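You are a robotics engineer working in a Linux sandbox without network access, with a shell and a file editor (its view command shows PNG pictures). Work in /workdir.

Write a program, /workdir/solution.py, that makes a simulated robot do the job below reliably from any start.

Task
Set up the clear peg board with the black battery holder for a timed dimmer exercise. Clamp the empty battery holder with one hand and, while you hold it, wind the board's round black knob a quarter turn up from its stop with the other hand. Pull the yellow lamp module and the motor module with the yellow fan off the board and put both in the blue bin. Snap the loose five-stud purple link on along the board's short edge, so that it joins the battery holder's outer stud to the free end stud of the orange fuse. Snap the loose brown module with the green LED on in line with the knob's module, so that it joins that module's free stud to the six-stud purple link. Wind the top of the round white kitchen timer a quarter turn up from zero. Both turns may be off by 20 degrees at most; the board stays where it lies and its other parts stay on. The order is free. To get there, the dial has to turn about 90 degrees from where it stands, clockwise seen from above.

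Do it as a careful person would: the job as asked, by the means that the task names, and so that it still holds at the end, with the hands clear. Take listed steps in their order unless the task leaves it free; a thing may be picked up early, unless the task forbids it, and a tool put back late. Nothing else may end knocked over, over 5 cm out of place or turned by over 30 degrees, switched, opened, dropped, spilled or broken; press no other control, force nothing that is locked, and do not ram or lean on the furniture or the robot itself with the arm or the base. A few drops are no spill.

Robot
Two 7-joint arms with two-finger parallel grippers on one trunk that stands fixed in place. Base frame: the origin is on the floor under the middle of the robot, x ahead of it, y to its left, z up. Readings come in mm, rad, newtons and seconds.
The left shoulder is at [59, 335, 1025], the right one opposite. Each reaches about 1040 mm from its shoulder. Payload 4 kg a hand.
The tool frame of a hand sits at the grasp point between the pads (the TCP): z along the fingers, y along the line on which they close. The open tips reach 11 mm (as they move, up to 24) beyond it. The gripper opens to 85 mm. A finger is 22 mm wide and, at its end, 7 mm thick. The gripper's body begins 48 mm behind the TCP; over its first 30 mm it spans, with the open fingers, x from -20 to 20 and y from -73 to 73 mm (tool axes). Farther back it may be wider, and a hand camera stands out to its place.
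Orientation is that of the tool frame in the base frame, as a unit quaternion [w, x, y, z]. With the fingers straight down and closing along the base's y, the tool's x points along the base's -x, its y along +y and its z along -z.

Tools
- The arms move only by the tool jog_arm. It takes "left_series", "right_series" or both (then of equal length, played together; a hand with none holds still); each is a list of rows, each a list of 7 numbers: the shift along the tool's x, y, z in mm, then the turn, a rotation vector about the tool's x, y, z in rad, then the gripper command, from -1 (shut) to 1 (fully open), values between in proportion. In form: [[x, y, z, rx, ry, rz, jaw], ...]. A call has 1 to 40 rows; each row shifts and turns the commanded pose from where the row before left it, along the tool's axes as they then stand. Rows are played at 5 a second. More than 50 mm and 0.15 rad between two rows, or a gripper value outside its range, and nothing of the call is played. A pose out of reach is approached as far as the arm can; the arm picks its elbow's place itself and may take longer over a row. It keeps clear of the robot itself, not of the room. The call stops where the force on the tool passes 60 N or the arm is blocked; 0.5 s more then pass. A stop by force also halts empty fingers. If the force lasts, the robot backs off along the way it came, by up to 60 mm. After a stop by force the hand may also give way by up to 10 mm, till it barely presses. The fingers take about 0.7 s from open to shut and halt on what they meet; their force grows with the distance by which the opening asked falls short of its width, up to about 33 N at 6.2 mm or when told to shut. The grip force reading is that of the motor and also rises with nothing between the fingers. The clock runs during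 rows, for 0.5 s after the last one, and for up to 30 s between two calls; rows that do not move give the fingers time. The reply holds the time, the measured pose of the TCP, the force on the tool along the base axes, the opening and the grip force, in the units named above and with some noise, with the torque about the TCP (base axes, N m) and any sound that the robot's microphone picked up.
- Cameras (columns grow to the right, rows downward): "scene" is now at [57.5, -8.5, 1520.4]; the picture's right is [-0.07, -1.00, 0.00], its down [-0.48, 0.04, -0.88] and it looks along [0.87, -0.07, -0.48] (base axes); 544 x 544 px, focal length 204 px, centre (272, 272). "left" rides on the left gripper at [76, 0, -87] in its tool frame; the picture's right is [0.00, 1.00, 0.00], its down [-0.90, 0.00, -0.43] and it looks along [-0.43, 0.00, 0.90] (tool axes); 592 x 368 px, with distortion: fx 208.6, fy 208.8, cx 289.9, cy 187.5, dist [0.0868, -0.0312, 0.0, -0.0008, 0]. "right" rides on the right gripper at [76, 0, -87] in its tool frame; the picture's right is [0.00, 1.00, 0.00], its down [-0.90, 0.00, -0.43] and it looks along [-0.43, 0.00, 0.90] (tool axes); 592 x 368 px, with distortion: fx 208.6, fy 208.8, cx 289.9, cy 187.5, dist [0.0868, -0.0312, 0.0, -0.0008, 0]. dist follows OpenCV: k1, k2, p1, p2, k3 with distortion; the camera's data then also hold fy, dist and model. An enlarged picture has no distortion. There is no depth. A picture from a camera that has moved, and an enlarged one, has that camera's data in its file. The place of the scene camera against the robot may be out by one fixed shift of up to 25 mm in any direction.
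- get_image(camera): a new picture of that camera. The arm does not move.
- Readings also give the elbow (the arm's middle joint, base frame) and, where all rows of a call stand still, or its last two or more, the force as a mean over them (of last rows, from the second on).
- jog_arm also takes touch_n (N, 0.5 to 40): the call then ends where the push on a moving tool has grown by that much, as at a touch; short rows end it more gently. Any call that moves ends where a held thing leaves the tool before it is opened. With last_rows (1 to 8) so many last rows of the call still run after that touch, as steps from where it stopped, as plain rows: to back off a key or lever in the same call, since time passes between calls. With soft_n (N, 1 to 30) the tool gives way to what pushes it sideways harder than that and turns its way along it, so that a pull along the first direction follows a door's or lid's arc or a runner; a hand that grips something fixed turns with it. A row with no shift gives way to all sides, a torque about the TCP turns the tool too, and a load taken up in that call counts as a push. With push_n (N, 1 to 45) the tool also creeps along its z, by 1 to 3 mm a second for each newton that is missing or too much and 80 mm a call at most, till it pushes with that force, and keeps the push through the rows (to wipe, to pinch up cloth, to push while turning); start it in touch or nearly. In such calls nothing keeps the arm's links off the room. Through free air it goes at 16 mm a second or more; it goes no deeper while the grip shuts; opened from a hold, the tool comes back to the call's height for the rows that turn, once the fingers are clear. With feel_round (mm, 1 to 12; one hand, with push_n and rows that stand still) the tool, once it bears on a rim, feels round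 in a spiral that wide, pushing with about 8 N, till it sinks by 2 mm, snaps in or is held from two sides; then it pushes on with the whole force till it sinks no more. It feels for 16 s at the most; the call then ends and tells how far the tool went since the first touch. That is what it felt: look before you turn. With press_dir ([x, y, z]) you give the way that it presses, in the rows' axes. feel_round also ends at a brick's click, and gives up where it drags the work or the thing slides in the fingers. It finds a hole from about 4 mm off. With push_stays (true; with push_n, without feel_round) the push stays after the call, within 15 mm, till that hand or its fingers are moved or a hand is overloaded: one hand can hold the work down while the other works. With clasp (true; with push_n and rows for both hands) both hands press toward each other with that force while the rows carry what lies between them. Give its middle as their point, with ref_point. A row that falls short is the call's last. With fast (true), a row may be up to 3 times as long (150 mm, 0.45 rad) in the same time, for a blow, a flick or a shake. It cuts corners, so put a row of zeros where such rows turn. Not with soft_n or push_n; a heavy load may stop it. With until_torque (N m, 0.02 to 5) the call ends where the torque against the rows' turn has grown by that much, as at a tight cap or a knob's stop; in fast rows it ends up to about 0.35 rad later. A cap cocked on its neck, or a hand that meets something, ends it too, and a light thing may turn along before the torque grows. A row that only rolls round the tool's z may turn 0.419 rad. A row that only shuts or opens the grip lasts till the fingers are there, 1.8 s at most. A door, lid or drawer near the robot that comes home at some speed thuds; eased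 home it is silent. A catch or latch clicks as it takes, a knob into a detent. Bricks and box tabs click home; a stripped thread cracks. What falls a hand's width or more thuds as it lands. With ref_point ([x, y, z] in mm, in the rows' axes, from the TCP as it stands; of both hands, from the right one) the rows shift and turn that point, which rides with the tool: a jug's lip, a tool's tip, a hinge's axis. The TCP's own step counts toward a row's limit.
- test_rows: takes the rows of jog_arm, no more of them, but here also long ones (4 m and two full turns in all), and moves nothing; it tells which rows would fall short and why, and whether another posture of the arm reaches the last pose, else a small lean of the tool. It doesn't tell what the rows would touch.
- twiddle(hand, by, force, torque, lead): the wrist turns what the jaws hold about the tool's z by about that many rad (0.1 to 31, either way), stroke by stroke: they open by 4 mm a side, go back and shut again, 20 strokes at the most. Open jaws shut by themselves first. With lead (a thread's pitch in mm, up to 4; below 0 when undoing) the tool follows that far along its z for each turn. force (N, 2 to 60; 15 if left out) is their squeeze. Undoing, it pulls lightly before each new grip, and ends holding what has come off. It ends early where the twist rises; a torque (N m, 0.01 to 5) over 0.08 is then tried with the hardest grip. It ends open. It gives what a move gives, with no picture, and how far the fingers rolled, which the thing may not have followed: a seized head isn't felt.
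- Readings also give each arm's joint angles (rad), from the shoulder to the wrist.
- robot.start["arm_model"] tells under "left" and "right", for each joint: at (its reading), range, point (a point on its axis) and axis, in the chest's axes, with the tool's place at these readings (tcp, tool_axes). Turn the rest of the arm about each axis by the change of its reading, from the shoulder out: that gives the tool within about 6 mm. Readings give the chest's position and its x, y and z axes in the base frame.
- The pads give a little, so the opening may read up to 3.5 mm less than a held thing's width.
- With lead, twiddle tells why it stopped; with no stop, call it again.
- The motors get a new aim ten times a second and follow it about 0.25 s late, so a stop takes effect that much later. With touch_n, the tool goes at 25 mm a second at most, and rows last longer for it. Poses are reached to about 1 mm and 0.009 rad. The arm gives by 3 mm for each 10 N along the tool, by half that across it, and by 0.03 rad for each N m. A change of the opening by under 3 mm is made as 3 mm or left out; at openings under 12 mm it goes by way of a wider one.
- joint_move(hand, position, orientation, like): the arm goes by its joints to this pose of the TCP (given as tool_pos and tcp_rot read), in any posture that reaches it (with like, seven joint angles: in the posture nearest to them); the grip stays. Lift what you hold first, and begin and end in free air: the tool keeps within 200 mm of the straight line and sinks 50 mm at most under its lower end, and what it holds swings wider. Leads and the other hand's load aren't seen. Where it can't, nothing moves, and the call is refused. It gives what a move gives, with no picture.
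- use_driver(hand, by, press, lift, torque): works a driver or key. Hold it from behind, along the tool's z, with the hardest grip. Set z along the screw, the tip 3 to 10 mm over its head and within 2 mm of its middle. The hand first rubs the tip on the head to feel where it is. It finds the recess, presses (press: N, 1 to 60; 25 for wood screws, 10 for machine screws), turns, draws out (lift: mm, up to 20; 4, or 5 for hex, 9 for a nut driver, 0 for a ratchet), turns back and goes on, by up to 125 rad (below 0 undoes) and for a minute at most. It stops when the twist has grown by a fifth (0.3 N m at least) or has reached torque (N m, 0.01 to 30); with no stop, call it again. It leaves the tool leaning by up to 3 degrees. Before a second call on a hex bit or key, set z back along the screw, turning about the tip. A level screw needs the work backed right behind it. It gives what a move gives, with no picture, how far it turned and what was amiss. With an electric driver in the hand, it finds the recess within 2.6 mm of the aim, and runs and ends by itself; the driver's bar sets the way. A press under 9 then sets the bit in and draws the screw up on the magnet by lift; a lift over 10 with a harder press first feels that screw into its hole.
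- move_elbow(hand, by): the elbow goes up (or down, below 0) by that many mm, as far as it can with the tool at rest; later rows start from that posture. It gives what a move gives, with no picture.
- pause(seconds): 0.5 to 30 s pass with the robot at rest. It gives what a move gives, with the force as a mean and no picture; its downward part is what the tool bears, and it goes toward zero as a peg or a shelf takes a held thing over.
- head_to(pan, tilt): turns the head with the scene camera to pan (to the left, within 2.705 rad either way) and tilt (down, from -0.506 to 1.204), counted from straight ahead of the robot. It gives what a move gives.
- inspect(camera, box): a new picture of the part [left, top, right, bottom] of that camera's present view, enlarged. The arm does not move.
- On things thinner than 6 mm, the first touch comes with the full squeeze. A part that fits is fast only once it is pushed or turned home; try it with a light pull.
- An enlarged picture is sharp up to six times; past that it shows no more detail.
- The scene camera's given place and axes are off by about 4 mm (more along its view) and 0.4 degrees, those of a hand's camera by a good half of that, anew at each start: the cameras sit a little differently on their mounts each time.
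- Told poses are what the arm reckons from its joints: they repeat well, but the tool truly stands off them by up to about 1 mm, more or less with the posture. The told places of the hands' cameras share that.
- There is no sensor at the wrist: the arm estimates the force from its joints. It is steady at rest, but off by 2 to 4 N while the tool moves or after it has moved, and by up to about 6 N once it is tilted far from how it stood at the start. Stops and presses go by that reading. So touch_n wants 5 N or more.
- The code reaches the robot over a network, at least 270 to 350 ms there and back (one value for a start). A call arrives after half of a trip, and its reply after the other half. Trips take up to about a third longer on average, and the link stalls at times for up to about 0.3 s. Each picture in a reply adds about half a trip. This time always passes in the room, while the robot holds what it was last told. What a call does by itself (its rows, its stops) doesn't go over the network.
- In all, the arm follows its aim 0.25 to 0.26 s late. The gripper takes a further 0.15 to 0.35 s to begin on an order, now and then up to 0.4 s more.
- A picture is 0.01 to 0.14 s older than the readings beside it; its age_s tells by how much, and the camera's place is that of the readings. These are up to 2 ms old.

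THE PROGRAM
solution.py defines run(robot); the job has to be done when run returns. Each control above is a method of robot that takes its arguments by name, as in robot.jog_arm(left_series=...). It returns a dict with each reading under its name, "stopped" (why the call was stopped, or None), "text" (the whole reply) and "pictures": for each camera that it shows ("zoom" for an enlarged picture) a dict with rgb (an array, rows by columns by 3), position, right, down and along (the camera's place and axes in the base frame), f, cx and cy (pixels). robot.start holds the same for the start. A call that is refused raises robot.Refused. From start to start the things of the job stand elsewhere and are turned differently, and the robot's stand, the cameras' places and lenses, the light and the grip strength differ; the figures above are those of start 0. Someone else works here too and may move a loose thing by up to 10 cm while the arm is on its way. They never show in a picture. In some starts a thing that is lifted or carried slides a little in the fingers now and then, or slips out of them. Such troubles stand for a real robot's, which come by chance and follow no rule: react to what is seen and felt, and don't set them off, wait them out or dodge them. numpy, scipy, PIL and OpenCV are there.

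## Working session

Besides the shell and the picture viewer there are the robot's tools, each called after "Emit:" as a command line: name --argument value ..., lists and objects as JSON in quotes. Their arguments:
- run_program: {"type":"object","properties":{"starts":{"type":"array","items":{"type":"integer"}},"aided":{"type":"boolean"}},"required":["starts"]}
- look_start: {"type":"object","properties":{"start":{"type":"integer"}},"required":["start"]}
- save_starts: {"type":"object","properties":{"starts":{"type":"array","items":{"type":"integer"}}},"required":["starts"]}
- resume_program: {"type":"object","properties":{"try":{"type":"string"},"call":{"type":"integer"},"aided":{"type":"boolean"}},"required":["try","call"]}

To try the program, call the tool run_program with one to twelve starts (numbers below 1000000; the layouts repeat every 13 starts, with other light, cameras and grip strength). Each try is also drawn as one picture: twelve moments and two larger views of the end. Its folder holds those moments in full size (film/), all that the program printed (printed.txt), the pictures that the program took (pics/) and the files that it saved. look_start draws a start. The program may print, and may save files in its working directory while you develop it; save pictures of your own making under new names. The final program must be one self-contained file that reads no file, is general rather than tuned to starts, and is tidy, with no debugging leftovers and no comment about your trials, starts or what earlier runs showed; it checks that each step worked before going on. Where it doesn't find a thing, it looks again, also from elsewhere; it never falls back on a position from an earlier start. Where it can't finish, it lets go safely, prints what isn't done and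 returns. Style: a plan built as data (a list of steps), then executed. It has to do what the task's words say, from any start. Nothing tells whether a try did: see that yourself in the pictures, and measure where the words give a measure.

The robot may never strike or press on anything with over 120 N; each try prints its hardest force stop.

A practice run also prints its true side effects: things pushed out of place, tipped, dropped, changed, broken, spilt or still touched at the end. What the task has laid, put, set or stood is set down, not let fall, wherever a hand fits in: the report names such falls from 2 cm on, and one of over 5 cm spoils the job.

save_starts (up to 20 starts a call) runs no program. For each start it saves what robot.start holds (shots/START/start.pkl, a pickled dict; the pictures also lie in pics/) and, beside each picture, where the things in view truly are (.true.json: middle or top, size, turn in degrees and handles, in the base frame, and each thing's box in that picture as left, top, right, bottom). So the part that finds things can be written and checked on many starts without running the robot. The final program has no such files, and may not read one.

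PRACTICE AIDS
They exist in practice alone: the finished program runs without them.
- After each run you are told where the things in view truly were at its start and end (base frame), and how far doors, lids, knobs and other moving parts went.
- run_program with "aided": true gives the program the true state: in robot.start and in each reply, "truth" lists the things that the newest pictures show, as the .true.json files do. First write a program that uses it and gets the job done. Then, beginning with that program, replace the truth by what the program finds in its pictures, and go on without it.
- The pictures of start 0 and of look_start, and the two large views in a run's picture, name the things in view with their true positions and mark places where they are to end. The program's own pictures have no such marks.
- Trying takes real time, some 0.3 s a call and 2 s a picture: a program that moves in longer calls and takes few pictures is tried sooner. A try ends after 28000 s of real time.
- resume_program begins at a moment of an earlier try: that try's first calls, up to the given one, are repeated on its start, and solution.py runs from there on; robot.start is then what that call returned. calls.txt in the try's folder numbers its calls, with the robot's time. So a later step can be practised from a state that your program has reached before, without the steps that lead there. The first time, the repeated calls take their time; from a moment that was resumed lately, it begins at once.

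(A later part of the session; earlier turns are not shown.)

```bash
cd /workdir/dev && cat d_bench.py
```

```text
# ---------------------------------------------------------------- knowing the bench

HOVER = 70.0                                      # a hand looks from this far before it goes in
FREE_HEIGHT, CARRY_HEIGHT = 170.0, 72.0           # least heights of travel over the bench
FALL_HALF = (260.0, 260.0)                        # how far a part that falls may bounce
CAMERA = np.array([76.0, 0.0, -87.0])             # in the tool frame
HAND_DOUBT = [2.5, 2.5, 5.0, 0.25, 0.25, 0.25]    # how far a camera's mount may be out
HEAD_DOUBT = [20.0, 20.0, 20.0, 0.4, 0.4, 0.4]


def slant(pose, place):
    """How far from the vertical a hand's camera sees a place."""
    ray = pose.point(CAMERA) - place.pose.at
    return math.degrees(math.atan2(math.hypot(*ray[:2]), ray[2]))


class Bench:
    """Where things are, how to find them again, and moves that keep clear of them."""

    def __init__(self, robot):
        self.robot = robot
        self.sounds = Counter()
        self.astray = {}                          # near where a part is that may not lie flat
        self.arms = [Arm(robot, name, self.sounds, self.astray) for name in ("left", "right")]
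        self.wide = dict(robot.start["pictures"])
        self.first_poses = {arm.name: arm.pose for arm in self.arms}
        self.mounts = {camera: np.zeros(6) for camera in ("left", "right", "scene")}
        self.gains = {camera: white_balance(picture["rgb"]) for camera, picture in self.wide.items()}
        self.pan = None
        self.area = WORK_AREA
        self.places = {}
        self.seated = [LAMP, FAN]
        self.other_yellow = []

    # ------------------------------------------------------------ seeing

    def place(self, thing):
        if thing.name not in self.places:
            self.search(thing)
        return self.places[thing.name]

    def seat(self, part):
        return self.place(BOARD).child(*part.seat, UPPER_LEVEL)

    def is_seated(self, part):
        return any(part is other for other in self.seated)

    def face(self, pan):
        if pan != self.pan:
            self.robot.head_to(pan=pan, tilt=0.8)
            self.wide["scene"] = self.robot.get_image(camera="scene")["pictures"]["scene"]
            self.pan = pan

    def look(self, arm, points):
        """An enlarged view of the points from a hand's camera or, with no arm, from the head."""
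        camera = arm.name if arm else "scene"
        if arm:
            points = self.first_poses[camera].point(arm.measured.local(points))
        size = np.array(self.wide[camera]["rgb"].shape[1::-1], float)
        at = np.clip(View(self.wide[camera], self.mounts[camera]).pixels(points), 0, size)
        half = size / 2 * np.clip(1.05 * (np.ptp(at, axis=0) / size).max(), 1 / 6, 1.0)
        middle = np.clip((at.min(axis=0) + at.max(axis=0)) / 2, half, size - half)
        reply = self.robot.inspect(camera=camera, box=[*map(float, middle - half), *map(float, middle + half)])
        picture = reply["pictures"]["zoom"]
        return View(dict(picture, rgb=(picture["rgb"] * self.gains[camera]).astype(np.float32)), self.mounts[camera])

    def overview(self, pan=0.0):
        """Views of the whole work area from the head, with both arms out of the way."""
        self.park()
        self.face(pan)
        return [self.look(None, self.area.point(block(x0, x1, y - 240, y + 240, 0, top)))
                for x0, x1, top in ((-390, -100, 40), (-150, 380, BIN_RIM)) for y in (-430, 0, 430)]

    def lookouts(self):
        """Sets of views of the work area, each from somewhere else."""
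        for pan in (0.0, 0.3, -0.3):
            yield self.overview(pan)
        for arm in self.arms:
            for x, y in ((-170, 0), (-170, 250), (100, 250), (100, 0)):
                point = self.area.point([x, y * arm.side, 0])
                self.go(arm, self.vantage(arm, point, 330.0, 35.0))
                yield [self.look(arm, point + block(-300, 300, -400, 400, 0, 0))]

    def masked(self, thing, views):
        """The views without the known things that could be mistaken for this one."""
        def known(*shapes):
            return [(self.places[other.name], shape) for other, shape in shapes if other.name in self.places]

        if not isinstance(thing, Part):
            return views
        things = known(*[(bin_, [block(-78, 78, -120, 120, 0, BIN_RIM)]) for bin_ in (BLUE_BIN, RED_BIN)])
        if thing is LINK:
            things += known((BOARD, BOARD_LINKS))
        if thing is not FAN and self.is_seated(FAN):
            things += [(self.seat(FAN), [rings([(40, 25), (40, 45)], 12)])]
        if thing.pattern is YELLOW_SPOT:
            things += self.other_yellow
        pale = known((BOARD, BOARD_MODULES), (TIMER, TIMER.shape + DIAL_SHAPE))
        return [view.without(things).without(pale, "white") for view in views]

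    def note_other_yellow(self):
        """Note what is yellow beside the board, so that it is never taken for a module that fell."""
        board = [(self.place(BOARD), [block(-150, 150, -110, 110, 0, 60)])]
        points = sheet(self.area, 500.0, 900.0, 0.0, 10.0)
        rgb, seen = mosaic([view.without(board) for view in self.overview()], points)
        yellow = cv2.morphologyEx(np.uint8(colours(rgb)["yellow"] * seen > 0.5), cv2.MORPH_OPEN, np.ones((2, 2)))
        count, labels = cv2.connectedComponents(cv2.dilate(yellow, np.ones((7, 7))))
        self.other_yellow = [(self.area, [self.area.local(points[labels == label])]) for label in range(1, count)]

    def spot(self, thing, views, around, half, pattern=None):
        """The rough place of a thing in some views, or None."""
        pattern = pattern or thing.pattern
        score, place = find(self.masked(thing, views), pattern, around, half)
        if score < pattern.least:
            return None
        if thing.shape is BIN_SHAPE:
            views = sorted(views, key=lambda view: np.count_nonzero(view.outline(place, BIN_SHAPE, 0.2)))[-2:]
            starts = [place._replace(yaw=yaw) for yaw in range(0, 360, 45)]
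            score, place = fit_outline(views, pattern.patches[0][0], BIN_SHAPE, starts, 24.0)
            return place if score > 0.3 else None
        return place._replace(yaw=0.0) if thing is TIMER else place

    def survey(self, things, views, beyond=0.0):
        """Note the things that the views show, if they lie `beyond` their known place. True if all are known."""
        for thing in things:
            place, known = self.spot(thing, views, self.area, WORK_HALF), self.places.get(thing.name)
            if place and (not known or place.distance(known) >= beyond):
                self.places[thing.name] = place
        return all(thing.name in self.places for thing in things)

    def take_stock(self):
        """With the arms at home, see whether anything has been moved."""
        self.survey([BOARD, BLUE_BIN, TIMER], self.overview(), 30.0)

    def search(self, thing):
        self.places.pop(thing.name, None)
        if not any(self.survey([thing], views) for views in self.lookouts()):
            raise Trouble("the %s is nowhere to be seen" % thing.name)

    def board_studs(self):
        """The board's studs that no loose part covers."""
        board, studs = self.place(BOARD), BOARD_STUDS
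        for part in (LINK, LED):
            if part.name in self.places:
                covers = board.local(self.places[part.name].point(part.studs))
                studs = studs[cdist(studs[:, :2], covers[:, :2]).min(axis=1) > 12]
        return studs

    def over_board(self, place):
        return np.all(np.abs(self.place(BOARD).local(place.pose.at)[:2]) < [140, 98])

    def fit_part(self, view, part, rough, level):
        """A loose part's place from its studs. On the board its height has to be measured too."""
        height, doubt = (level + UPPER_LEVEL, 10.0) if self.over_board(rough) else (level, 0.1)
        top = view.meet(view.pixels(rough.point([0, 0, PLATE])), height + PLATE)
        yaw = self.place(part).yaw + wrap(2 * (rough.yaw - self.place(part).yaw)) / 2
        return fit_studs(view, [Place(*top[:2], height, yaw)], part.studs, min(len(part.studs), 4), doubt)

    def measure(self, arm, thing):
        """Measure a thing with the hand's camera from where it is. The view, or None if it isn't there."""
        last = self.place(thing)._replace(z=arm.level)
        reach = np.abs(np.vstack(thing.shape)[:, :2]).max()
        margin = 15.0 if thing is BOARD else 45.0
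        view = self.look(arm, np.vstack([last.point(np.vstack(thing.shape)) + shift
                                         for shift in block(-margin, margin, -margin, margin, 0, 0)]))
        if thing is BLUE_BIN:
            score, place = fit_outline([view], "blue", BIN_SHAPE, [last, last._replace(yaw=last.yaw + 180)], 16.0)
            place = place if score > 0.4 else None
        else:
            place = self.spot(thing, [view], last, (reach + 90.0,) * 2)
        if place and thing is TIMER:
            score, place = fit_outline([view], "white", DIAL_SHAPE, [place], 6.0)
            place = place if score > 0.55 else None
        elif place and thing is BOARD:
            place = fit_board(view, place, self.board_studs(), 5)
        elif place and isinstance(thing, Part):
            place = self.fit_part(view, thing, place, arm.level)
        elif isinstance(thing, Part) and self.over_board(last):     # glare may hide its colour
            place = self.fit_part(view, thing, self.place(thing), arm.level)
            place = place if place and place.z > arm.level + UPPER_LEVEL - 3 else None
        if not place:
            return None
        self.places[thing.name] = place
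        return view

    def vantage(self, arm, point, distance, pitch=0.0, aside=0.0):
        """A pose in free air from which the hand's camera has a point in view, clear of the fingers."""
        axes = attitude(arm.outward(point) + aside, pitch)
        for farther in range(0, 200, 20):
            pose = arm.drawn_in(Pose(point - axes @ (CAMERA + (distance + farther) * turn("y", -17)[:, 2]), axes))
            if gap(pose.point(arm.body()), self.obstacles()) > 15:
                break
        return pose

    def nearest(self, place):
        return min(self.arms, key=lambda arm: np.linalg.norm(arm.shoulder - place.pose.at))

    def locate(self, thing, arm=None):
        """Measure the board or the bin from above, searching for it if it has gone."""
        arm = arm or self.nearest(self.place(thing))
        for aside in (0.0, 40.0, -40.0):
            if thing is BOARD:
                pose = self.vantage(arm, self.place(thing).pose.at, 250.0, aside=aside)
            else:
                pose = self.vantage(arm, self.place(thing).point([0, 0, 60]), 290.0, 42.0, aside / 2)
            self.go(arm, pose)
            view = self.measure(arm, thing)
            if view:
                return view
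            self.search(thing)
        raise Trouble("the %s cannot be made out from close by" % thing.name)

    def views_around(self, place):
        """Views of a place from the head and, from three sides, from a hand."""
        arm, middle = self.nearest(place), place.point([0, 0, 15])
        box = middle + block(-100, 100, -100, 100, -15, 35)
        self.park()
        self.face(0.0)
        views = [self.look(None, box)]
        arm.opening = 85.0
        for pitch, aside in ((-20, 80 * arm.side), (15, 0), (-20, -80 * arm.side)):
            self.go(arm, self.vantage(arm, middle, 260.0, pitch, aside))
            views.append(self.look(arm, box))
        return [view for view in views if view.sample([[middle]])[1].min() > 10]

    def find_fallen(self, part, around):
        """The pose of a part that fell near a place, or None if it is not seen outside the bins."""
        for views in self.lookouts():
            for pattern in [part.pattern] + ([] if part is LINK else [PALE_UNDERSIDE]):
                rough = self.spot(part, views, around._replace(z=self.area.z), FALL_HALF, pattern)
                close = self.views_around(rough) if rough else []
                if len(close) >= 3:
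                    score, pose = fit_pose(self.masked(part, close), part, rough)
                    if score > 0.42:
                        return pose
        return None

    # ------------------------------------------------------------ moving

    def obstacles(self, *ignored):
        """The boxes that stand on the bench, each with its place."""
        boxes = [(self.places[thing.name], box) for thing in (BOARD, BLUE_BIN, RED_BIN, TIMER, LAMP, FAN)
                 if thing.name in self.places and not any(thing is other for other in ignored) for box in thing.shape]
        if BOARD.name in self.places and not any(BOARD is other for other in ignored):
            boxes += [(self.seat(part), box) for part in self.seated for box in part.shape]
        return boxes

    def other(self, arm):
        return self.arms[arm is self.arms[0]]

    def go(self, arm, goal, alone=True):
        """Take a hand to a pose in free air, no higher than the things on the way demand."""
        other = self.other(arm)
        if alone:
            self.park(other)
        body, obstacles = arm.body(), self.obstacles()

        def room(poses):
            points = np.vstack([pose.point(body) for pose in poses])
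            return min(gap(points, obstacles), points[:, 2].min() - arm.level, arm.gap_to(other, other.pose, poses))

        needed = min(12.0, room([arm.pose, goal]) - 1)
        near = np.linalg.norm((goal.at - arm.pose.at)[:2]) < 110
        lowest = CARRY_HEIGHT if arm.load or near else FREE_HEIGHT
        for height in arm.level + np.arange(lowest, 280.0, 15.0):
            poses = arm.route(goal, height)
            if room(poses) >= needed:
                arm.follow(poses)
                arm.pose = arm.measured
                return
        raise Trouble("the %s arm has no free way" % arm.name)

    def carry_low(self, arm, goal):
        """Carry a part toward a point without raising it, as far as the way is free: it has less far to fall."""
        way = between(arm.pose, Pose(np.append(goal[:2], arm.pose.at[2]), arm.pose.axes), 30.0)
        body, obstacles, walls = arm.body(), self.obstacles(), self.obstacles(BOARD, TIMER)
        arm.follow(list(itertools.takewhile(lambda pose: arm.reaches(pose) and gap(pose.point(body), obstacles) > 10
                                            and gap(pose.point(body), walls) > 50, way)))

    def park(self, *arms):
        for arm in arms or self.arms:
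            if np.linalg.norm(arm.pose.at - arm.home.at) > 10:
                self.go(arm, arm.home, alone=False)
                arm.untwist()

    def effort(self, arm, pose, points, obstacles):
        """How awkward it is for a hand to go in to a pose; infinite where it cannot."""
        way = [pose.backed(distance) for distance in np.linspace(HOVER, 0.0, 5)]
        reserve = 0.12 * (fingertip(0) - points[:, 2]) - 1.5      # over the bench, the more the farther back
        if not arm.reaches(*way) or np.any(pose.point(points)[:, 2] < arm.level + reserve):
            return math.inf
        room = gap(np.vstack([step.point(points) for step in way]), obstacles)
        elbow, _, roll = np.abs(arm.bends(pose))
        strain = 3 * roll + 40 * max(0.0, roll - 2.3) + 10 * max(0.0, 0.7 - elbow)
        return math.inf if room < 1.5 else strain + 3 * max(0.0, 15 - room)

    def close_in(self, thing, plan, opening):
        """Hover before the pose that `plan` picks and measure the thing there, until it stays put.

        Returns the arm and the pose, corrected by the measurement.
        """
        for _ in range(4):
            expected = self.place(thing)
            arm, pose = plan()
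            if not arm.load:
                arm.opening = opening
            hovers = [arm.drawn_in(Pose(pose.point([x, 0, z]), pose.axes)) for x, z in ((0, -HOVER), (-35, -HOVER - 20))]
            vantages = [self.vantage(arm, expected.pose.at, 250.0, *way) for way in ((0, 0), (35, 30), (10, -60))]
            for viewpoint in [hover for hover in hovers if slant(hover, expected) < 50] + vantages:
                self.go(arm, viewpoint)
                if self.measure(arm, thing):
                    break
            else:
                self.search(thing)
                continue
            found = self.place(thing)
            if found.distance(expected) < 8 and abs(wrap(found.yaw - expected.yaw)) < 5:
                pose = found.pose.times(expected.pose.inverse()).times(pose)
                if viewpoint is not hovers[0]:
                    self.go(arm, hovers[0])
                arm.line(arm.drawn_in(pose.backed(HOVER - 20)))
                return arm, pose
        raise Trouble("the %s is never where it was last seen" % thing.name)


def easiest(options, what):
    """Of options that begin with their effort, the rest of the easiest."""
    best = min(options, key=first, default=[math.inf])
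    if math.isinf(best[0]):
        raise Trouble("no hand can get at the %s" % what)
    return best[1:]
```

```bash
cd /workdir/dev && sed -n 1,330p e_job.py
```

```text
# ---------------------------------------------------------------- the steps

QUARTER = 90.0
GRIP_LEANS = {LAMP.name: (-36, -22, 0, 20), FAN.name: (-38, -25)}     # the fan's blades bar the others
HOLDER_OPENING, KNOB_OPENING = 67.0, 28.0
KNOB_STROKE = 100.0                               # the longest one
LIGHT_PUSH = 3.0                                  # N, to move a thing under the fingertips


class Job(Bench):
    """The steps of the job. Each can be begun again from wherever it broke off."""

    def __init__(self, robot):
        super().__init__(robot)
        self.bin_contents, self.bin_spots_used = [], []     # x and y in the bin, and a weight
        self.rests = {}                                     # where each loose part lay on the bench
        self.vain_presses = 0
        self.dial_turn = 0.0

    # ------------------------------------------------------------ getting ready

    def find_things(self):
        self.survey([BOARD, BLUE_BIN, RED_BIN, TIMER], self.overview())
        self.place(BOARD)

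    def calibrate_hand(self, index):
        """Learn where a hand's camera sits, from three views of the board and one touch."""
        arm = self.arms[index]
        arm.opening = 85.0
        sightings, places = [], []
        for aside in (-80.0 * arm.side, 80.0 * arm.side, 0.0):
            board = self.place(BOARD)
            self.go(arm, self.vantage(arm, board.pose.at, 250.0, aside=aside))
            view = self.look(arm, board.point(block(-150, 130, -110, 90, 10, 10)))
            place = self.spot(BOARD, [view], board, (230.0, 230.0))
            place = place and fit_board(view, place, BOARD_STUDS, 7, 30.0)
            if place:
                sightings.append((view.picture, *sight_studs(view, place, BOARD_STUDS, 2.5)))
                places.append(place)
                self.places[BOARD.name] = place
        if len(places) < 2 or max(place.distance(places[0]) for place in places) > 20:
            self.search(BOARD)
            raise Trouble("the views of the board do not agree")
        _, board = adjust(sightings, places[-1], HAND_DOUBT + [50, 50, 30, 20])
        probes = [(stud[2], Pose(board.point(stud), attitude(board.yaw + heading)).backed(fingertip(0)))
                  for stud in PROBE_STUDS for heading in range(0, 360, 90)]
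        pose, = easiest(((self.effort(arm, pose, hand_points(40), self.obstacles(BOARD)) + height, pose)
                         for height, pose in probes), BOARD.name)
        arm.opening = 0.0
        self.go(arm, pose.raised(35))
        with arm.visit(pose.raised(-14), 0.0, touch=True) as touched:
            if not touched:
                raise Trouble("the board was not felt where it was seen")
            arm.level = board.z + arm.measured.at[2] - pose.at[2]
        self.area = WORK_AREA._replace(z=arm.level)
        self.mounts[arm.name], self.places[BOARD.name] = adjust(
            sightings, board._replace(z=arm.level), HAND_DOUBT + [50, 50, 0.01, 20])

    def calibrate_head(self):
        """Learn where the head's camera sits from the measured board, then find all things anew."""
        self.park()
        self.face(0.0)
        board = self.place(BOARD)
        view = self.look(None, board.point(block(-180, 170, -140, 130, 10, 10)))
        seen = self.spot(BOARD, [view], board, (220.0, 220.0))
        seen = seen and fit_board(view, seen, BOARD_STUDS, 6, 30.0)
        if not seen:
            raise Trouble("the head camera cannot make out the board")
        sighting = (view.picture, *sight_studs(view, seen, BOARD_STUDS, 2.5))
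        self.mounts["scene"], _ = adjust([sighting], board, HEAD_DOUBT + [0.01] * 4)
        self.survey([BLUE_BIN, RED_BIN, TIMER, LINK, LED], self.overview())

    # ------------------------------------------------------------ taking parts

    def carrier(self, part):
        return next((arm for arm in self.arms if arm.load and arm.load.part is part), None)

    def take(self, arm, part, lying, pose, thinnest=None):
        """Go in with fingers that are open a little wider than a part, grip it and lift it."""
        pops, opening = self.sounds["pop"], arm.opening
        with arm.visit(pose, opening):
            arm.grip(0.0)
            if not (thinnest or part.width - 3) < arm.width < opening - 6:
                raise Trouble("the fingers did not close on the %s" % part.name)
            arm.load = gripped(part, lying, arm.measured, arm.width)
            self.seated = [other for other in self.seated if other is not part]
            self.places.pop(part.name, None)
            try:
                arm.line(pose.raised(24), 4.0)
            finally:
                self.sounds["pop"] = max(pops, self.sounds["pop"] - 1)    # the part's own
        return arm

    def pull_off(self, part):
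        """Pull a module off the board, held by one end so that the other can reach deep into the bin."""
        def plan():
            seat, options = self.seat(part), []
            for arm, lean in itertools.product(self.arms, GRIP_LEANS[part.name]):
                height = 1.5 + 0.16 * abs(lean)
                poses = [Pose(seat.point([0, 27.0 * end, height]), attitude(seat.yaw + 90 * end, lean))
                         .backed(fingertip(part.width)) for end in (1, -1)]
                efforts = [self.effort(arm, pose, hand_points(32), self.obstacles(BOARD)) for pose in poses]
                if not math.isinf(min(efforts)):
                    pose = poses[np.argmin(efforts)]
                    cost = self.way_into_bin(arm, gripped(part, seat.pose, pose, part.width))[0]
                    options.append((0.15 * min(efforts) + cost, arm, pose))
            return easiest(options, part.name)

        arm, pose = self.close_in(BOARD, plan, 32.0)
        return self.take(arm, part, self.seat(part).pose, pose)

    def draw_clear(self, part, lying):
        """Draw a part away from what it lies against, under the shut fingertips."""
        points = lying.point(np.vstack(part.shape))
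        shift = max((50 * turn("z", heading)[:, 0] for heading in range(0, 360, 30)),
                    key=lambda shift: gap(points + shift, self.obstacles()))
        middle = (points.min(axis=0) + points.max(axis=0)) / 2
        self.astray[part.name] = Place(*(middle + shift), 0.0)
        arm, pose = self.way_to_press(middle, bearing(lying.axes[:, 1]))
        arm.opening = 0.0
        self.go(arm, arm.drawn_in(pose.backed(HOVER)))
        with arm.visit(pose.raised(-6), 0.0, touch=True) as touched:
            if touched:
                arm.push(LIGHT_PUSH)
                arm.push(LIGHT_PUSH, arm.rows(between(arm.pose, Pose(arm.pose.at + shift, arm.pose.axes), 5.0)))
                arm.line(arm.pose.raised(45))

    def grips(self, part, lying, pinches, pitches, lifts):
        """The ways to grip a loose part: the effort, the hand, its load and its opening."""
        for arm, (point, axis, size, avoid) in itertools.product(self.arms, pinches):
            if abs(lying.axes[2, axis]) > 0.72:
                continue
            heading = bearing(lying.axes[:, axis])
            width, _, depth = np.abs(turn("z", heading).T @ lying.axes) @ size
            points = np.vstack([hand_points(width + 12), hand_points(width)])
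            obstacles = self.obstacles() + [(lying, box) for box in avoid]
            tip = lying.point(point) - UP * 0.3 * depth
            tip[2] = max(tip[2], arm.level + 2)
            for end, pitch in itertools.product((90, -90), pitches):
                options = []
                for lean, lift in itertools.product((0, 4, 8, 12), lifts):
                    axes = arm.leaned(attitude(heading + end, pitch), tip, lean)
                    pose = Pose(tip + UP * (lift + 0.15 * (lean + abs(pitch))), axes).backed(fingertip(width))
                    options.append((self.effort(arm, pose, points, obstacles) + 2 * lean + 10 * lift, pose))
                effort, pose = min(options, key=first)
                if effort < math.inf:
                    effort += 1.5 * abs(pitch) + abs(point[1]) + point[2]
                    yield effort, arm, gripped(part, lying, pose, size[axis]), width + 12

    def find_grip(self, part, lying, then, pinches, pitches=(0, 15, -15), lifts=(0,)):
        """The hand, its pose and its opening for a loose part; `then` tells the effort of going on with a load.

        Where there is none, the part is drawn clear for the next attempt.
        """
        least, best = math.inf, None
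        for effort, arm, load, opening in sorted(self.grips(part, lying, pinches, pitches, lifts), key=first):
            if effort < least:
                effort += then(arm, load)[0]
            if effort < least:
                least, best = effort, (arm, load.taken, opening)
        if not best:
            self.draw_clear(part, lying)
            raise Trouble("no hand can get at the %s" % part.name)
        return best

    def pick_up(self, part, then):
        """Pick up a part that lies flat, near its middle."""
        pinches = [pinch for pinch in part.pinches if abs(pinch.point[1]) < 20]
        arm, pose = self.close_in(
            part, lambda: self.find_grip(part, self.place(part).pose, then, pinches)[:2], part.width + 12)
        self.rests.setdefault(part.name, self.place(part))
        return self.take(arm, part, self.place(part).pose, pose)

    def pick_fallen(self, part, lying, then):
        arm, pose, opening = self.find_grip(part, lying, then, part.pinches, (0, 20, -20, 38, -38, 52), (0, 3, 6))
        arm.opening = opening
        self.go(arm, arm.drawn_in(pose.backed(HOVER)))
        return self.take(arm, part, lying, pose, 3.0)

    def release(self, arm):
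        width, arm.load = arm.load.width, None
        arm.grip(width + 9)

    def set_down(self, arm, pose):
        """Lower a held part to a pose of the hand, or as far as it goes, and let go."""
        part, hold, width, _ = arm.load
        self.go(arm, arm.drawn_in(pose.backed(HOVER)))
        with arm.visit(pose.raised(8), width + 9, touch=True) as touched:
            if not touched:
                arm.line(pose.raised(-3), 3.0, touch_n=TOUCH)
            self.release(arm)
        lying = pose.times(hold)
        self.places[part.name] = Place(*lying.at, bearing(lying.axes[:, 0]))

    # ------------------------------------------------------------ into the bin

    def look_into_bin(self, arm=None):
        """Measure the bin, and note the spots of its floor on which something lies; the yellow things are tall."""
        view = self.locate(BLUE_BIN, arm)
        floor = sheet(self.place(BLUE_BIN), 56.0, 96.0, BIN_FLOOR + 7, 8.0)
        rgb, inside = view.sample(floor)
        fits = colours(rgb)
        taken = (fits["blue"] < 0.2) & (rgb.max(axis=-1) > 40) & (inside > 0)
        spots = self.place(BLUE_BIN).local(floor[taken])[:, :2]
        self.bin_contents = np.column_stack([spots, 0.02 + 0.1 * fits["yellow"][taken]]).tolist()

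    def way_into_bin(self, arm, load):
        """The cost of the gentlest way to set a held part down in the bin, its outer pose and its inner."""
        bin_, hold = self.place(BLUE_BIN), load.hold
        held = hold.point(np.vstack(load.part.shape))
        points = np.vstack([held, hand_points(load.width + 9)])
        shoulder = bin_.local(arm.shoulder)
        spots = np.reshape(self.bin_contents + self.bin_spots_used, (-1, 3))

        def poses(x, y, heading, pitch, slant, fall):
            axes = (Rotation.from_euler("z", heading[:, None], degrees=True).as_matrix() @ DOWNWARD
                    @ Rotation.from_euler("y", pitch[:, None], degrees=True).as_matrix())
            inner = np.column_stack([x, y, BIN_FLOOR + fall - (axes[:, 2] @ held.T).min(axis=1)])
            back = -axes[:, :, 1][:, [1, 0]] * [-1, 1] * np.tan(np.radians(slant))[:, None]
            outer = inner + np.column_stack([back, np.ones(len(x))]) * (BIN_RIM + 15 - BIN_FLOOR - fall)[:, None]
            return axes, outer, inner

        def breach(axes, outer, inner):
            cloud, worst = points @ axes.transpose(0, 2, 1), np.zeros(len(axes))
            for at in np.linspace(outer, inner, 9):
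                span = np.linalg.norm(at - HAND * axes[:, :, 2] - shoulder, axis=1)
                worst = np.maximum.reduce([worst, 6 - room_in_bin(cloud + at[:, None]), span - STRETCH + 4])
            return worst

        def cost(values):
            axes, outer, inner = poses(*values)
            lying = (held @ axes.transpose(0, 2, 1) + inner[:, None])[:, :, None]
            apart = np.linalg.norm(lying[..., :2] - spots[:, :2], axis=-1) + 0.12 * lying[..., 2]
            crowding = np.maximum(16 - apart.min(axis=1), 0) @ spots[:, 2]
            sink = (axes @ hold.point([0, 0, 12]) + inner)[:, 2] - 12 - BIN_FLOOR
            return 0.5 * (sink + values[-1]) + 3 * np.maximum(sink - 38, 0) + crowding + 20 * breach(axes, outer, inner)

        ahead = bearing(-shoulder)
        bounds = [(-55, 55), (-100, 85), (ahead - 60, ahead + 60), (-10, 55), (0, 55), (0, 90)]
        best = least_of(cost, [bounds] * 4, 10, 90)
        way = poses(*best.x[:, None])
        axes, outer, inner = (array[0] for array in way)
        return (best.fun if breach(*way)[0] < 4 else math.inf,
                bin_.pose.times(Pose(outer, axes)), bin_.pose.times(Pose(inner, axes)))

    def lower_into_bin(self, arm):
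        part, hold, width, _ = arm.load
        for _ in range(3):
            expected = self.place(BLUE_BIN)
            outer, inner = easiest([self.way_into_bin(arm, arm.load)], "floor of the bin")
            self.carry_low(arm, outer.at)
            self.go(arm, outer)
            if not self.measure(arm, BLUE_BIN):
                self.look_into_bin(arm)
            elif self.place(BLUE_BIN).distance(expected) < 5:
                break
        else:
            raise Trouble("the bin is never where it was last seen")
        held = self.place(BLUE_BIN).local(inner.times(hold).point(np.vstack(part.shape)))
        self.bin_spots_used.append([*held[np.argsort(held[:, 2])[:2], :2].mean(axis=0), 1.0])
        with arm.visit(Pose(inner.at + 0.12 * (outer.at - inner.at), inner.axes), width + 9):
            arm.line(inner.raised(-3), 3.0, touch_n=TOUCH)
            self.release(arm)

    def by_bin(self, point, margin):
        return np.all(np.abs(self.place(BLUE_BIN).local(point[:3])[:2]) < np.add([67, 108], margin))

    def stow(self, part):
        """Put a module in the bin, from its seat or from wherever it has fallen."""
        if self.is_seated(part):
            self.look_into_bin()
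            self.pull_off(part)
        elif not self.carrier(part):
            lost = self.astray.get(part.name, self.place(BLUE_BIN))
            lying = self.find_fallen(part, lost)
            if lying and not self.by_bin(lying.at, 0):
                self.pick_fallen(part, lying, self.way_into_bin)
            elif not lying and not self.by_bin(lost, 80):
                raise Trouble("the %s is nowhere to be seen" % part.name)
        if self.carrier(part):
            self.lower_into_bin(self.carrier(part))
            self.astray.pop(part.name, None)
        if self.spot(part, self.overview(), self.place(BLUE_BIN), FALL_HALF):
            raise Trouble("something yellow lies outside the bin")

    # ------------------------------------------------------------ the knob

    def sight_knob(self, arm):
        """Look between the open fingers: the middle of the knob's top, and its turn from the stop."""
        board = self.place(BOARD)._replace(z=arm.level)
        arm.grip(KNOB_OPENING)
        for aside in (-30.0, 30.0, 0.0):
            seen = knob_top(self.look(arm, board.point(KNOB + block(-20, 20, -20, 20, -5, 5))), board.point(KNOB))
            if seen:
                return seen[0], (board.yaw - seen[1] + 45.0) % 360.0 - 45.0
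            arm.line(arm.pose.turned(aside))
        raise Trouble("the line on the knob cannot be made out")

    def turn_knob(self, arm, axes):
        """Roll the knob under the shut fingertips; a pinch would lever its module off the pegs.

        The strokes end with the hand turned to `axes`. The fingers slip a little, so each is measured.
        """
        loose, push, stroke, turned = self.loose, LIGHT_PUSH, 0.0, 0.0
        for strokes_left in range(6, -1, -1):
            before = turned
            top, turned = self.sight_knob(arm)
            if abs(QUARTER - turned) < 10:
                return
            if self.loose > loose or not strokes_left:
                break
            if stroke:
                push += 1.6 * float(np.clip(1 - (turned - before) / stroke, 0.0, 1.0))
            stroke = float(np.clip(1.12 * (QUARTER - turned), -KNOB_STROKE, KNOB_STROKE))
            start = Pose(top, axes).turned(max(stroke, 0.0)).backed(fingertip(0))
            arm.grip(0.0)
            arm.line(start.raised(4))
            if not arm.line(start.raised(-4), 1.0, touch_n=TOUCH):
                raise Trouble("the knob was not felt where it was seen")
            count = math.ceil(abs(stroke) / 7.5)
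            arm.push(push)
            arm.push(push, [[0.0, 0.0, 0.0, 0.0, 0.0, math.radians(stroke) / count, -1.0]] * count)
            arm.line(arm.pose.raised(10), 3.0)
            arm.pose = arm.measured
        raise Trouble("the knob stands at %.0f degrees" % turned)

    def two_hand_poses(self):
        """The hand that clamps the holder and its pose, and the pose in which the other ends on the knob."""
```

```bash
cd /workdir/dev && sed -n 331,640p e_job.py; cat y_slip.py y_a.py z_debug.py
```

```text
        board, obstacles, options = self.place(BOARD), self.obstacles(BOARD), []
        for clamp, winder in (self.arms, self.arms[::-1]):
            grips = [(pitch, Pose(board.point(HOLDER), attitude(board.yaw + 90 * end, pitch)).backed(fingertip(HOLDER_WIDTH)))
                     for end in (1, -1) for pitch in range(-24, 25, 8)]
            grips = [(self.effort(clamp, pose, hand_points(HOLDER_OPENING), obstacles) + abs(pitch), pose)
                     for pitch, pose in grips]
            for heading in range(0, 360, 30):
                last = Pose(board.point(KNOB), attitude(heading)).backed(fingertip(0))
                sweep = [last.turned(angle) for angle in np.linspace(0.0, KNOB_STROKE, 4)]
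                effort = max(self.effort(winder, pose, hand_points(KNOB_OPENING), obstacles) for pose in sweep)
                if math.isinf(effort) or not winder.reaches(*sweep):
                    continue
                for grip_effort, grip in grips:
                    if grip_effort < math.inf:
                        room = winder.gap_to(clamp, grip, sweep + [sweep[-1].backed(HOVER)])
                        options.append((effort + grip_effort + 2 * max(0.0, 70 - room) if room > 12 else math.inf,
                                        clamp, grip, last))
        return easiest(options, "battery holder and the knob at once")

    @contextmanager
    def clamping(self, arm):
        """Hold the battery holder, about which the open fingers stand."""
        loose = self.loose
        try:
            arm.grip(HOLDER_WIDTH + 0.2, HOLDER_WIDTH - 3)
            if abs(arm.width - HOLDER_WIDTH) > 2:
                raise Trouble("the fingers did not close on the battery holder")
            if self.loose > loose:
                raise Trouble("the battery holder has come loose")
            yield
        finally:
            arm.grip(HOLDER_OPENING)

    def wind_knob(self):
        """Both hands go in before the clamp shuts, since an arm on its way shakes the other."""
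        self.press_loose_parts()
        clamp, *poses = self.two_hand_poses()
        winder = self.other(clamp)
        grip, last = (self.place(BOARD).pose.inverse().times(pose) for pose in poses)
        _, grip = self.close_in(BOARD, lambda: (clamp, self.place(BOARD).pose.times(grip)), HOLDER_OPENING)
        last = self.place(BOARD)._replace(z=winder.level).pose.times(last)
        winder.opening = KNOB_OPENING
        with clamp.visit(grip, HOLDER_OPENING):
            try:
                self.go(winder, last.turned(KNOB_STROKE).backed(HOVER), alone=False)
                with winder.visit(last.turned(KNOB_STROKE).raised(8), KNOB_OPENING), self.clamping(clamp):
                    self.turn_knob(winder, last.axes)
            finally:
                self.park(winder)

    # ------------------------------------------------------------ pressing

    def press(self, arm, pose):
        """Push down with shut fingers, harder each time, until something snaps. True if it did."""
        snaps = self.sounds["snap"]
        arm.grip(0.0)
        with arm.visit(pose.raised(4), 0.0):
            touched = arm.line(pose.raised(-6), 1.0, touch_n=TOUCH)
            for force in (14, 18, 24, 30) if touched else ():
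                arm.push(force)
                if self.sounds["snap"] > snaps:
                    return True
        return False

    def way_to_press(self, point, yaw):
        """The hand, and its pose with shut fingers on a point, their broad side along `yaw`."""
        options = []
        for arm, end, lean in itertools.product(self.arms, (0, 180), (0, 3, 6, 10, 15)):
            pose = Pose(point + UP * 0.15 * lean, arm.leaned(attitude(yaw + end), point, lean)).backed(fingertip(0))
            effort = self.effort(arm, pose, hand_points(0), self.obstacles(BOARD))
            options.append((effort + 8 * lean + 0.05 * np.linalg.norm(point - arm.pose.at), arm, pose))
        return easiest(options, BOARD.name)

    @property
    def loose(self):
        """How many more parts were heard to pop off than to snap on, apart from those that were meant to."""
        return self.sounds["pop"] - self.sounds["snap"]

    def press_loose_parts(self):
        """Press the parts that the hands may have strained, one by one, until none is loose."""
        added = [(*part.seat, UPPER_LEVEL + PLATE + 2) for part in (LINK, LED) if self.is_seated(part)]
        for spot in added + PRESS_SPOTS:
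            if self.loose > 0 and self.vain_presses < 2 * len(PRESS_SPOTS):     # the board creeps under each
                self.vain_presses += not self.press(*self.close_in(BOARD, lambda: self.way_to_press(
                    self.place(BOARD).point(spot), self.place(BOARD).yaw), 0.0))

    def secure_parts(self):
        self.press_loose_parts()
        if self.loose > 0:
            raise Trouble("a part was heard to come loose and does not snap back")

    # ------------------------------------------------------------ snapping parts on

    def way_onto(self, place, arm, load):
        """The effort of laying a held part on a place, and the hand's pose for it."""
        poses = [place.child(0, 0, 0, end).pose.times(load.hold.inverse()) for end in (0, 180)]
        points = hand_points(load.width + 9)
        return min(((self.effort(arm, pose, points, self.obstacles(BOARD)), pose) for pose in poses), key=first)

    def off_seat(self, part):
        """How far the farther end stud of a part is from the stud that it belongs on."""
        ends = [place.point(part.studs[[0, -1]])[:, :2] for place in (self.place(part), self.seat(part))]
        return cdist(*ends).min(axis=1).max()

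    def off_hold(self, arm):
        """How far the camera sees a held part's studs from where they should be: it may have slid."""
        part, lying = arm.load.part, arm.measured.times(arm.load.hold)
        view = self.look(arm, lying.point(block(-25, 25, -70, 70, 0, PLATE)))
        errors = stud_errors(view, lying, *sight_studs(view, lying, part.studs, 10.0))
        agree = len(errors) >= min(len(part.studs), 4) and np.ptp(errors, axis=0).max() < 3
        return np.append(errors.mean(axis=0), 0.0) if agree else np.zeros(3)

    def lay_on_seat(self, arm):
        part, _, width, taken = arm.load
        _, pose = self.close_in(BOARD, lambda: (arm, *easiest(
            [self.way_onto(self.seat(part), arm, arm.load)], "place of the " + part.name)), 0.0)
        pose = Pose(pose.at - self.off_hold(arm), pose.axes)
        with arm.visit(pose.raised(7), width + 9, touch=True) as touched:
            if not touched:
                arm.pose = arm.measured
                arm.line(pose.raised(-2), 3.0, touch_n=TOUCH)
                self.places[part.name] = self.seat(part)
                self.release(arm)
        if arm.load:
            self.set_down(arm, taken)
            raise Trouble("the %s met something above its studs" % part.name)

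    def way_to_lay(self, arm, load):
        """The effort of laying a held part back on the bench, and the hand's pose for it.

        A part that is held wrong side up is stood on one end, leaning so that it tips onto its underside.
        """
        plate, points, obstacles = load.part.shape[0], hand_points(load.width + 9), self.obstacles()
        options = []
        for yaw, tilt in itertools.product(range(0, 360, 30), (0, 40, -40, 50, -50, 60, -60, 70, -70)):
            flat = self.rests[load.part.name].child(0, 0, 0, yaw).pose
            foot = np.array([0.0, -np.sign(tilt) * plate[:, 1].max(), 0.0])
            pose = flat.times(Pose(foot - turn("x", tilt) @ foot, turn("x", tilt))).times(load.hold.inverse())
            crowding = max(0.0, 40 - gap(flat.point(plate), obstacles))
            options.append((self.effort(arm, pose, points, obstacles) + abs(tilt) + 3 * crowding, pose))
        return min(options, key=first)

    def lay_flat(self, part):
        """Bring a part that has gone astray to lie free on the bench, top side up."""
        for _ in range(5):
            if not self.carrier(part):
                lying = self.find_fallen(part, self.astray[part.name])
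                if not lying:
                    raise Trouble("the %s is nowhere to be seen" % part.name)
                place = Place(*lying.at[:2], self.area.z, bearing(lying.axes[:, 0]))
                if lying.axes[2, 2] > 0.9 and gap(place.point(part.shape[0]), self.obstacles()) > 3:
                    self.places[part.name] = place
                    del self.astray[part.name]
                    return
                self.rests.setdefault(part.name, place)
                self.pick_fallen(part, lying, self.way_to_lay)
            arm = self.carrier(part)
            self.set_down(arm, *easiest([self.way_to_lay(arm, arm.load)], "bench"))
            self.astray[part.name] = self.places.pop(part.name)
        raise Trouble("the %s does not come to lie top side up" % part.name)

    def press_home(self, part):
        def plan():
            place = self.place(part)
            return self.way_to_press(place.point([0, 0, STUD_TOP if part is LINK else PLATE]), place.yaw + 90)

        arm, pose = self.close_in(part, plan, part.width + 12)
        self.measure(arm, BOARD)
        if self.off_seat(part) > 3:
            raise Trouble("the %s does not lie on its studs" % part.name)
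        if not self.press(arm, pose):
            raise Trouble("the %s did not snap" % part.name)
        self.seated.append(part)
        self.sounds["snap"] -= 1

    def snap_on(self, part):
        try:
            if part.name in self.astray:
                self.lay_flat(part)
            if not self.carrier(part):
                self.pick_up(part, partial(self.way_onto, self.seat(part)))
            self.lay_on_seat(self.carrier(part))
            self.press_home(part)
        except Trouble:
            if part.name in self.places:
                self.astray.setdefault(part.name, self.places[part.name])
            raise

    # ------------------------------------------------------------ the timer

    def read_scale(self):
        self.face(0.0)
        view = self.look(None, self.place(TIMER).point(block(-45, 45, -45, 45, 20, 70)))
        return dial_scale(view, fit_outline([view], "white", DIAL_SHAPE, [self.place(TIMER)], 3.0)[1])

    def turn_dial(self, angle):
        """One stroke: grip the dial alone and turn it, pressing the timer's base onto the bench."""
        pivot = np.array([-5.0, 0.0, fingertip(2 * DIAL_RADIUS)])

        def plan():
            point, obstacles, options = self.place(TIMER).point([0, 0, DIAL_GRIP]), self.obstacles(TIMER), []
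            for arm, pitch, aside in itertools.product(self.arms, range(0, 41, 5), range(-90, 91, 15)):
                turns = [attitude(arm.outward(point) + aside + angle * share, pitch) for share in (0.5, 0.0, -0.5)]
                sweep = [Pose(point - axes @ pivot, axes) for axes in turns]
                effort = max(self.effort(arm, pose, hand_points(80), obstacles) for pose in sweep)
                options.append((effort + 0.5 * pitch + 0.02 * np.linalg.norm(point - arm.pose.at), arm, sweep[0]))
            return easiest(options, TIMER.name)

        arm, pose = self.close_in(TIMER, plan, 80.0)
        before = self.read_scale()
        down = -UP @ pose.axes
        press = turn("y", math.degrees(math.atan2(down[0], down[2])) / 3) @ down
        with arm.visit(pose, 80.0):
            arm.grip(0.0)
            if abs(arm.width - 2 * DIAL_RADIUS) > 3:
                raise Trouble("the fingers did not close on the dial")
            count = math.ceil(abs(angle) / 3)
            rows = [[0.0, 0.0, 0.0, *map(float, down * math.radians(angle) / count), -1.0]] * count
            arm.push(12, press_dir=press.tolist())
            arm.push(12, rows + arm.rows([arm.pose] * 2), press_dir=press.tolist(), ref_point=pivot.tolist())
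            arm.grip(80.0)
            arm.line(arm.drawn_in(arm.pose.backed(45)))
        self.measure(arm, TIMER)
        turned = dial_shift(before, self.read_scale(), angle + 6)
        self.dial_turn += angle if turned is None else turned
        return turned

    def wind_timer(self):
        """Wind in short strokes, a little past the mark, since the dial runs back."""
        for _ in range(7):
            missing = QUARTER + 6 - self.dial_turn
            if missing < 7:
                return
            self.turn_dial(min(missing, 33.0))
        raise Trouble("the dial has turned only %.0f degrees" % self.dial_turn)

    # ------------------------------------------------------------ the end

    def let_go(self):
        """Put back whatever is still held, and take the hands away."""
        for arm in self.arms:
            if arm.load:
                self.set_down(arm, arm.load.taken)
        self.park()


Step = namedtuple("Step", "text action arguments needed")

PLAN = [
    Step("find the things", Job.find_things, (), True),
    Step("calibrate the left hand", Job.calibrate_hand, (0,), True),
    Step("calibrate the right hand", Job.calibrate_hand, (1,), True),
    Step("calibrate the head camera", Job.calibrate_head, (), False),
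    Step("note what else is yellow", Job.note_other_yellow, (), False),
    Step("put the lamp module in the blue bin", Job.stow, (LAMP,), False),
    Step("put the fan module in the blue bin", Job.stow, (FAN,), False),
    Step("clamp the holder and wind the knob", Job.wind_knob, (), False),
    Step("see that the board's own parts are fast", Job.secure_parts, (), False),
    Step("snap on the five-stud link", Job.snap_on, (LINK,), False),
    Step("snap on the LED module", Job.snap_on, (LED,), False),
    Step("see that all parts are fast", Job.secure_parts, (), False),
    Step("wind the timer", Job.wind_timer, (), False),
    Step("take the hands clear", Job.let_go, (), False),
]
ATTEMPTS = 6


def attempt(job, step):
    """Carry out a step; after trouble, take stock and begin it again. True if it worked."""
    for again in range(ATTEMPTS):
        try:
            if again:
                job.take_stock()
            step.action(job, *step.arguments)
            return True
        except (Trouble, job.robot.Refused) as trouble:
            print("%s: %s" % (step.text, trouble))
    return False


def run(robot):
    job = Job(robot)
    undone = []
    for index, step in enumerate(PLAN):
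        if not attempt(job, step):
            attempt(job, PLAN[-1])
            undone += PLAN[index:-1] if step.needed else [step]
            if step.needed:
                break
    print("Not done: " + "; ".join(step.text for step in undone) if undone else "All steps are done.")


# ---- experiment: open the fingers at a random moment of a carry
_SLIP, _DONE = {}, Counter()
_follow = Arm.follow
def _f(self, poses, **options):
    if self.load and not options and self.load.part.name in _WHICH and _DONE[self.load.part.name] < _TIMES:
        name = self.load.part.name
        if name not in _SLIP:
            seed = int(self.robot.start['pictures']['scene']['rgb'].astype(int).sum()) + len(name) + ord(name[0]) + _SALT + 1000 * _DONE[name]
            _SLIP[name] = int(np.random.default_rng(seed).integers(3, 32 if self.load.part.pattern is YELLOW_SPOT else 26))
        if 0 < _SLIP[name] <= len(poses):
            n = _SLIP.pop(name); _DONE[name] += 1
            _follow(self, poses[:n]); load, self.load = self.load, None
            _L('INJECT %s at %s' % (name, self.measured.times(load.hold).at))
            self.grip(load.width + 4, 0.0); self.load = load
            return _follow(self, [self.pose])
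        _SLIP[name] = max(0, _SLIP[name] - len(poses))
    return _follow(self, poses, **options)
Arm.follow = _f
ATTEMPTS = 7
_WHICH, _SALT, _TIMES = (LAMP.name, FAN.name), 5, 2
PLAN[7:-1] = []
ATTEMPTS = 6


# ---- debugging tail
import traceback
np.set_printoptions(precision=1, suppress=True, linewidth=200)
_NAMES = {BOARD.name: 'practice board', BLUE_BIN.name: 'spares bin', TIMER.name: 'dial', LINK.name: 'five-stud link', LED.name: 'green led module', LAMP.name: 'lamp module', FAN.name: 'fan motor'}
_LOG, _FITS = [], []
class _Proxy:
    def __init__(s, robot):
        s.r = robot; s.start = robot.start; s.Refused = robot.Refused; s.T = {}; s.t = 0; s.n = 0; s.last = {}
    def __getattr__(s, name):
        def call(**k):
            r = getattr(s.r, name)(**k); s.n += 1; s.t = r.get('time', s.t)
            if r.get('truth') is not None:
                s.last = {t['name']: t for t in r['truth']}; s.T.update(s.last)
            heard = [l for l in r['text'].splitlines() if l.startswith('heard') or 'reach' in l]
            if name in ('jog_arm', 'joint_move', 'move_elbow'):
                h = k.get('hand') or ('left' if 'left_series' in k else 'right')
                opts = {a: b for a, b in k.items() if 'series' not in a and a in ('touch_n', 'push_n', 'by')}
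                _L('  %s %s n=%d %s p=%s F=%s w=%.1f g=%.0f q7=%.2f sw=%.2f %s %s' % (name[:3], h[0], len(k.get(h + '_series', [])), opts or '', np.array(r[h + '_tool_pos']), np.array(r[h + '_contact_force']), r[h + '_width'], r[h + '_gripper_force'], r[h + '_joint angles'][6], _swivel(r, h), (r['stopped'] or '')[15:75], heard or ''))
            elif heard: _L('  %s %s' % (name, heard))
            return r
        return call
def _swivel(r, h):
    side = 1 if h == 'left' else -1; w, x, y, z = r[h + '_tcp_rot']; S = np.array(_P.start['chest position']) + [60, 330 * side, 0]
    W = Pose(np.array(r[h + '_tool_pos']), Rotation.from_quat([x, y, z, w]).as_matrix()).backed(HAND).at; a = (W - S) / np.linalg.norm(W - S)
    up = UP - a * a[2]; up /= np.linalg.norm(up); e = np.array(r[h + '_elbow']) - S
    return math.atan2(e @ np.cross(up, a) * side, e @ up)
def _L(text):
    _LOG.append('%3d %5.1f %s' % (_P.n, _P.t, text))
_measure = Bench.measure
def _m(self, arm, thing):
    v = _measure(self, arm, thing); p = self.places.get(thing.name); t = _P.last.get(_NAMES[thing.name])
    _L('MEASURE %s %s %s %s truth %s' % (arm.name[0], thing.name, 'ok' if v else 'FAILED', np.array(p), t and (t['centre'], t.get('yaw'), t.get('tilt'), t.get('now'))))
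    return v
Bench.measure = _m
def _wrap(owner, name, show):
    f = getattr(owner, name) if owner else globals()[name]
    def g(*a, **k):
        r = f(*a, **k); _L('%s %s' % (name.upper(), show(r, *a))); return r
    setattr(owner, name, g) if owner else globals().__setitem__(name, g)
_wrap(Bench, 'survey', lambda r, s, things, v, *b: {t.name: np.array(s.places.get(t.name)) for t in things})
_wrap(Job, 'sight_knob', lambda r, *a: (r and (r[0].round(2).tolist(), round(r[1])), _P.T.get('dimmer knob', {}).get('now')))
_wrap(Job, 'way_into_bin', lambda r, s, a, l: (a.name, round(float(r[0]), 1), r[2].at))
_wrap(None, 'dial_shift', lambda r, *a: (r, _P.T.get('dial', {}).get('now')))
_wrap(Job, 'off_seat', lambda r, *a: round(r, 1))
def _held(s, arm):
    t = _P.last.get(_NAMES[arm.load.part.name]); P = arm.measured.times(arm.load.hold)
    return t and (P.local(t['centre']).round(1).tolist(), np.sign(arm.load.hold.axes[0, 1]), t['tilt'])
_wrap(Job, 'off_hold', lambda r, s, arm: (r, _held(s, arm)))
_wrap(None, 'fit_pose', lambda r, v, part, rough: _FITS.append(dict(part=part.name, rough=tuple(rough), views=[(dict(w.picture, rgb=np.clip(w.rgb, 0, 255).astype(np.uint8)), w.mount) for w in v], truth=_P.T.get(_NAMES[part.name]))) or (len(v), round(float(r[0]), 2), np.array(rough), r[1].at, round(math.degrees(math.acos(r[1].axes[2, 2]))), round(bearing(r[1].axes[:, 0])), (lambda t: t and (t['centre'], t['yaw'], t['tilt']))(_P.T.get(_NAMES[part.name]))))
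_rel = Job.release
def _r(self, arm):
    _L('RELEASE %s %s' % (arm.load.part.name, np.array(arm.measured.times(arm.load.hold).at)) + ' err %s' % (arm.measured.times(arm.load.hold).at - self.seat(arm.load.part).pose.at)) if arm.load.part.name in (LINK.name, LED.name) else None; _rel(self, arm)
Job.release = _r
_attempt = attempt
def attempt(job, step):
    _L('== %s %s' % (step.text, dict(+job.sounds) or '')); return _attempt(job, step)
_print = print
def print(*a):
    _L('PRINT ' + ' '.join(map(str, a))); _print('%.0f' % _P.t, str(a[0]).split(': ', 1)[-1][:70] if ': ' in a[0] and not a[0].startswith('Not') else a[0])
_run = run
def run(robot):
    global _P
    _P = _Proxy(robot)
    try:
        _run(_P)
    except Exception:
        _print(traceback.format_exc()[-900:])
    _print('sounds', ' '.join(l[l.index('heard') + 7:-2].replace('pop', 'P').replace('snap', 'S').replace(', ', '') + '@%.0f' % float(l.split()[1]) for l in _LOG if 'heard:' in l))
    if _FITS: import pickle; pickle.dump(_FITS, open('fits.pkl', 'wb'))
    open('log.txt', 'w').write('\n'.join(_LOG) + '\n')
```

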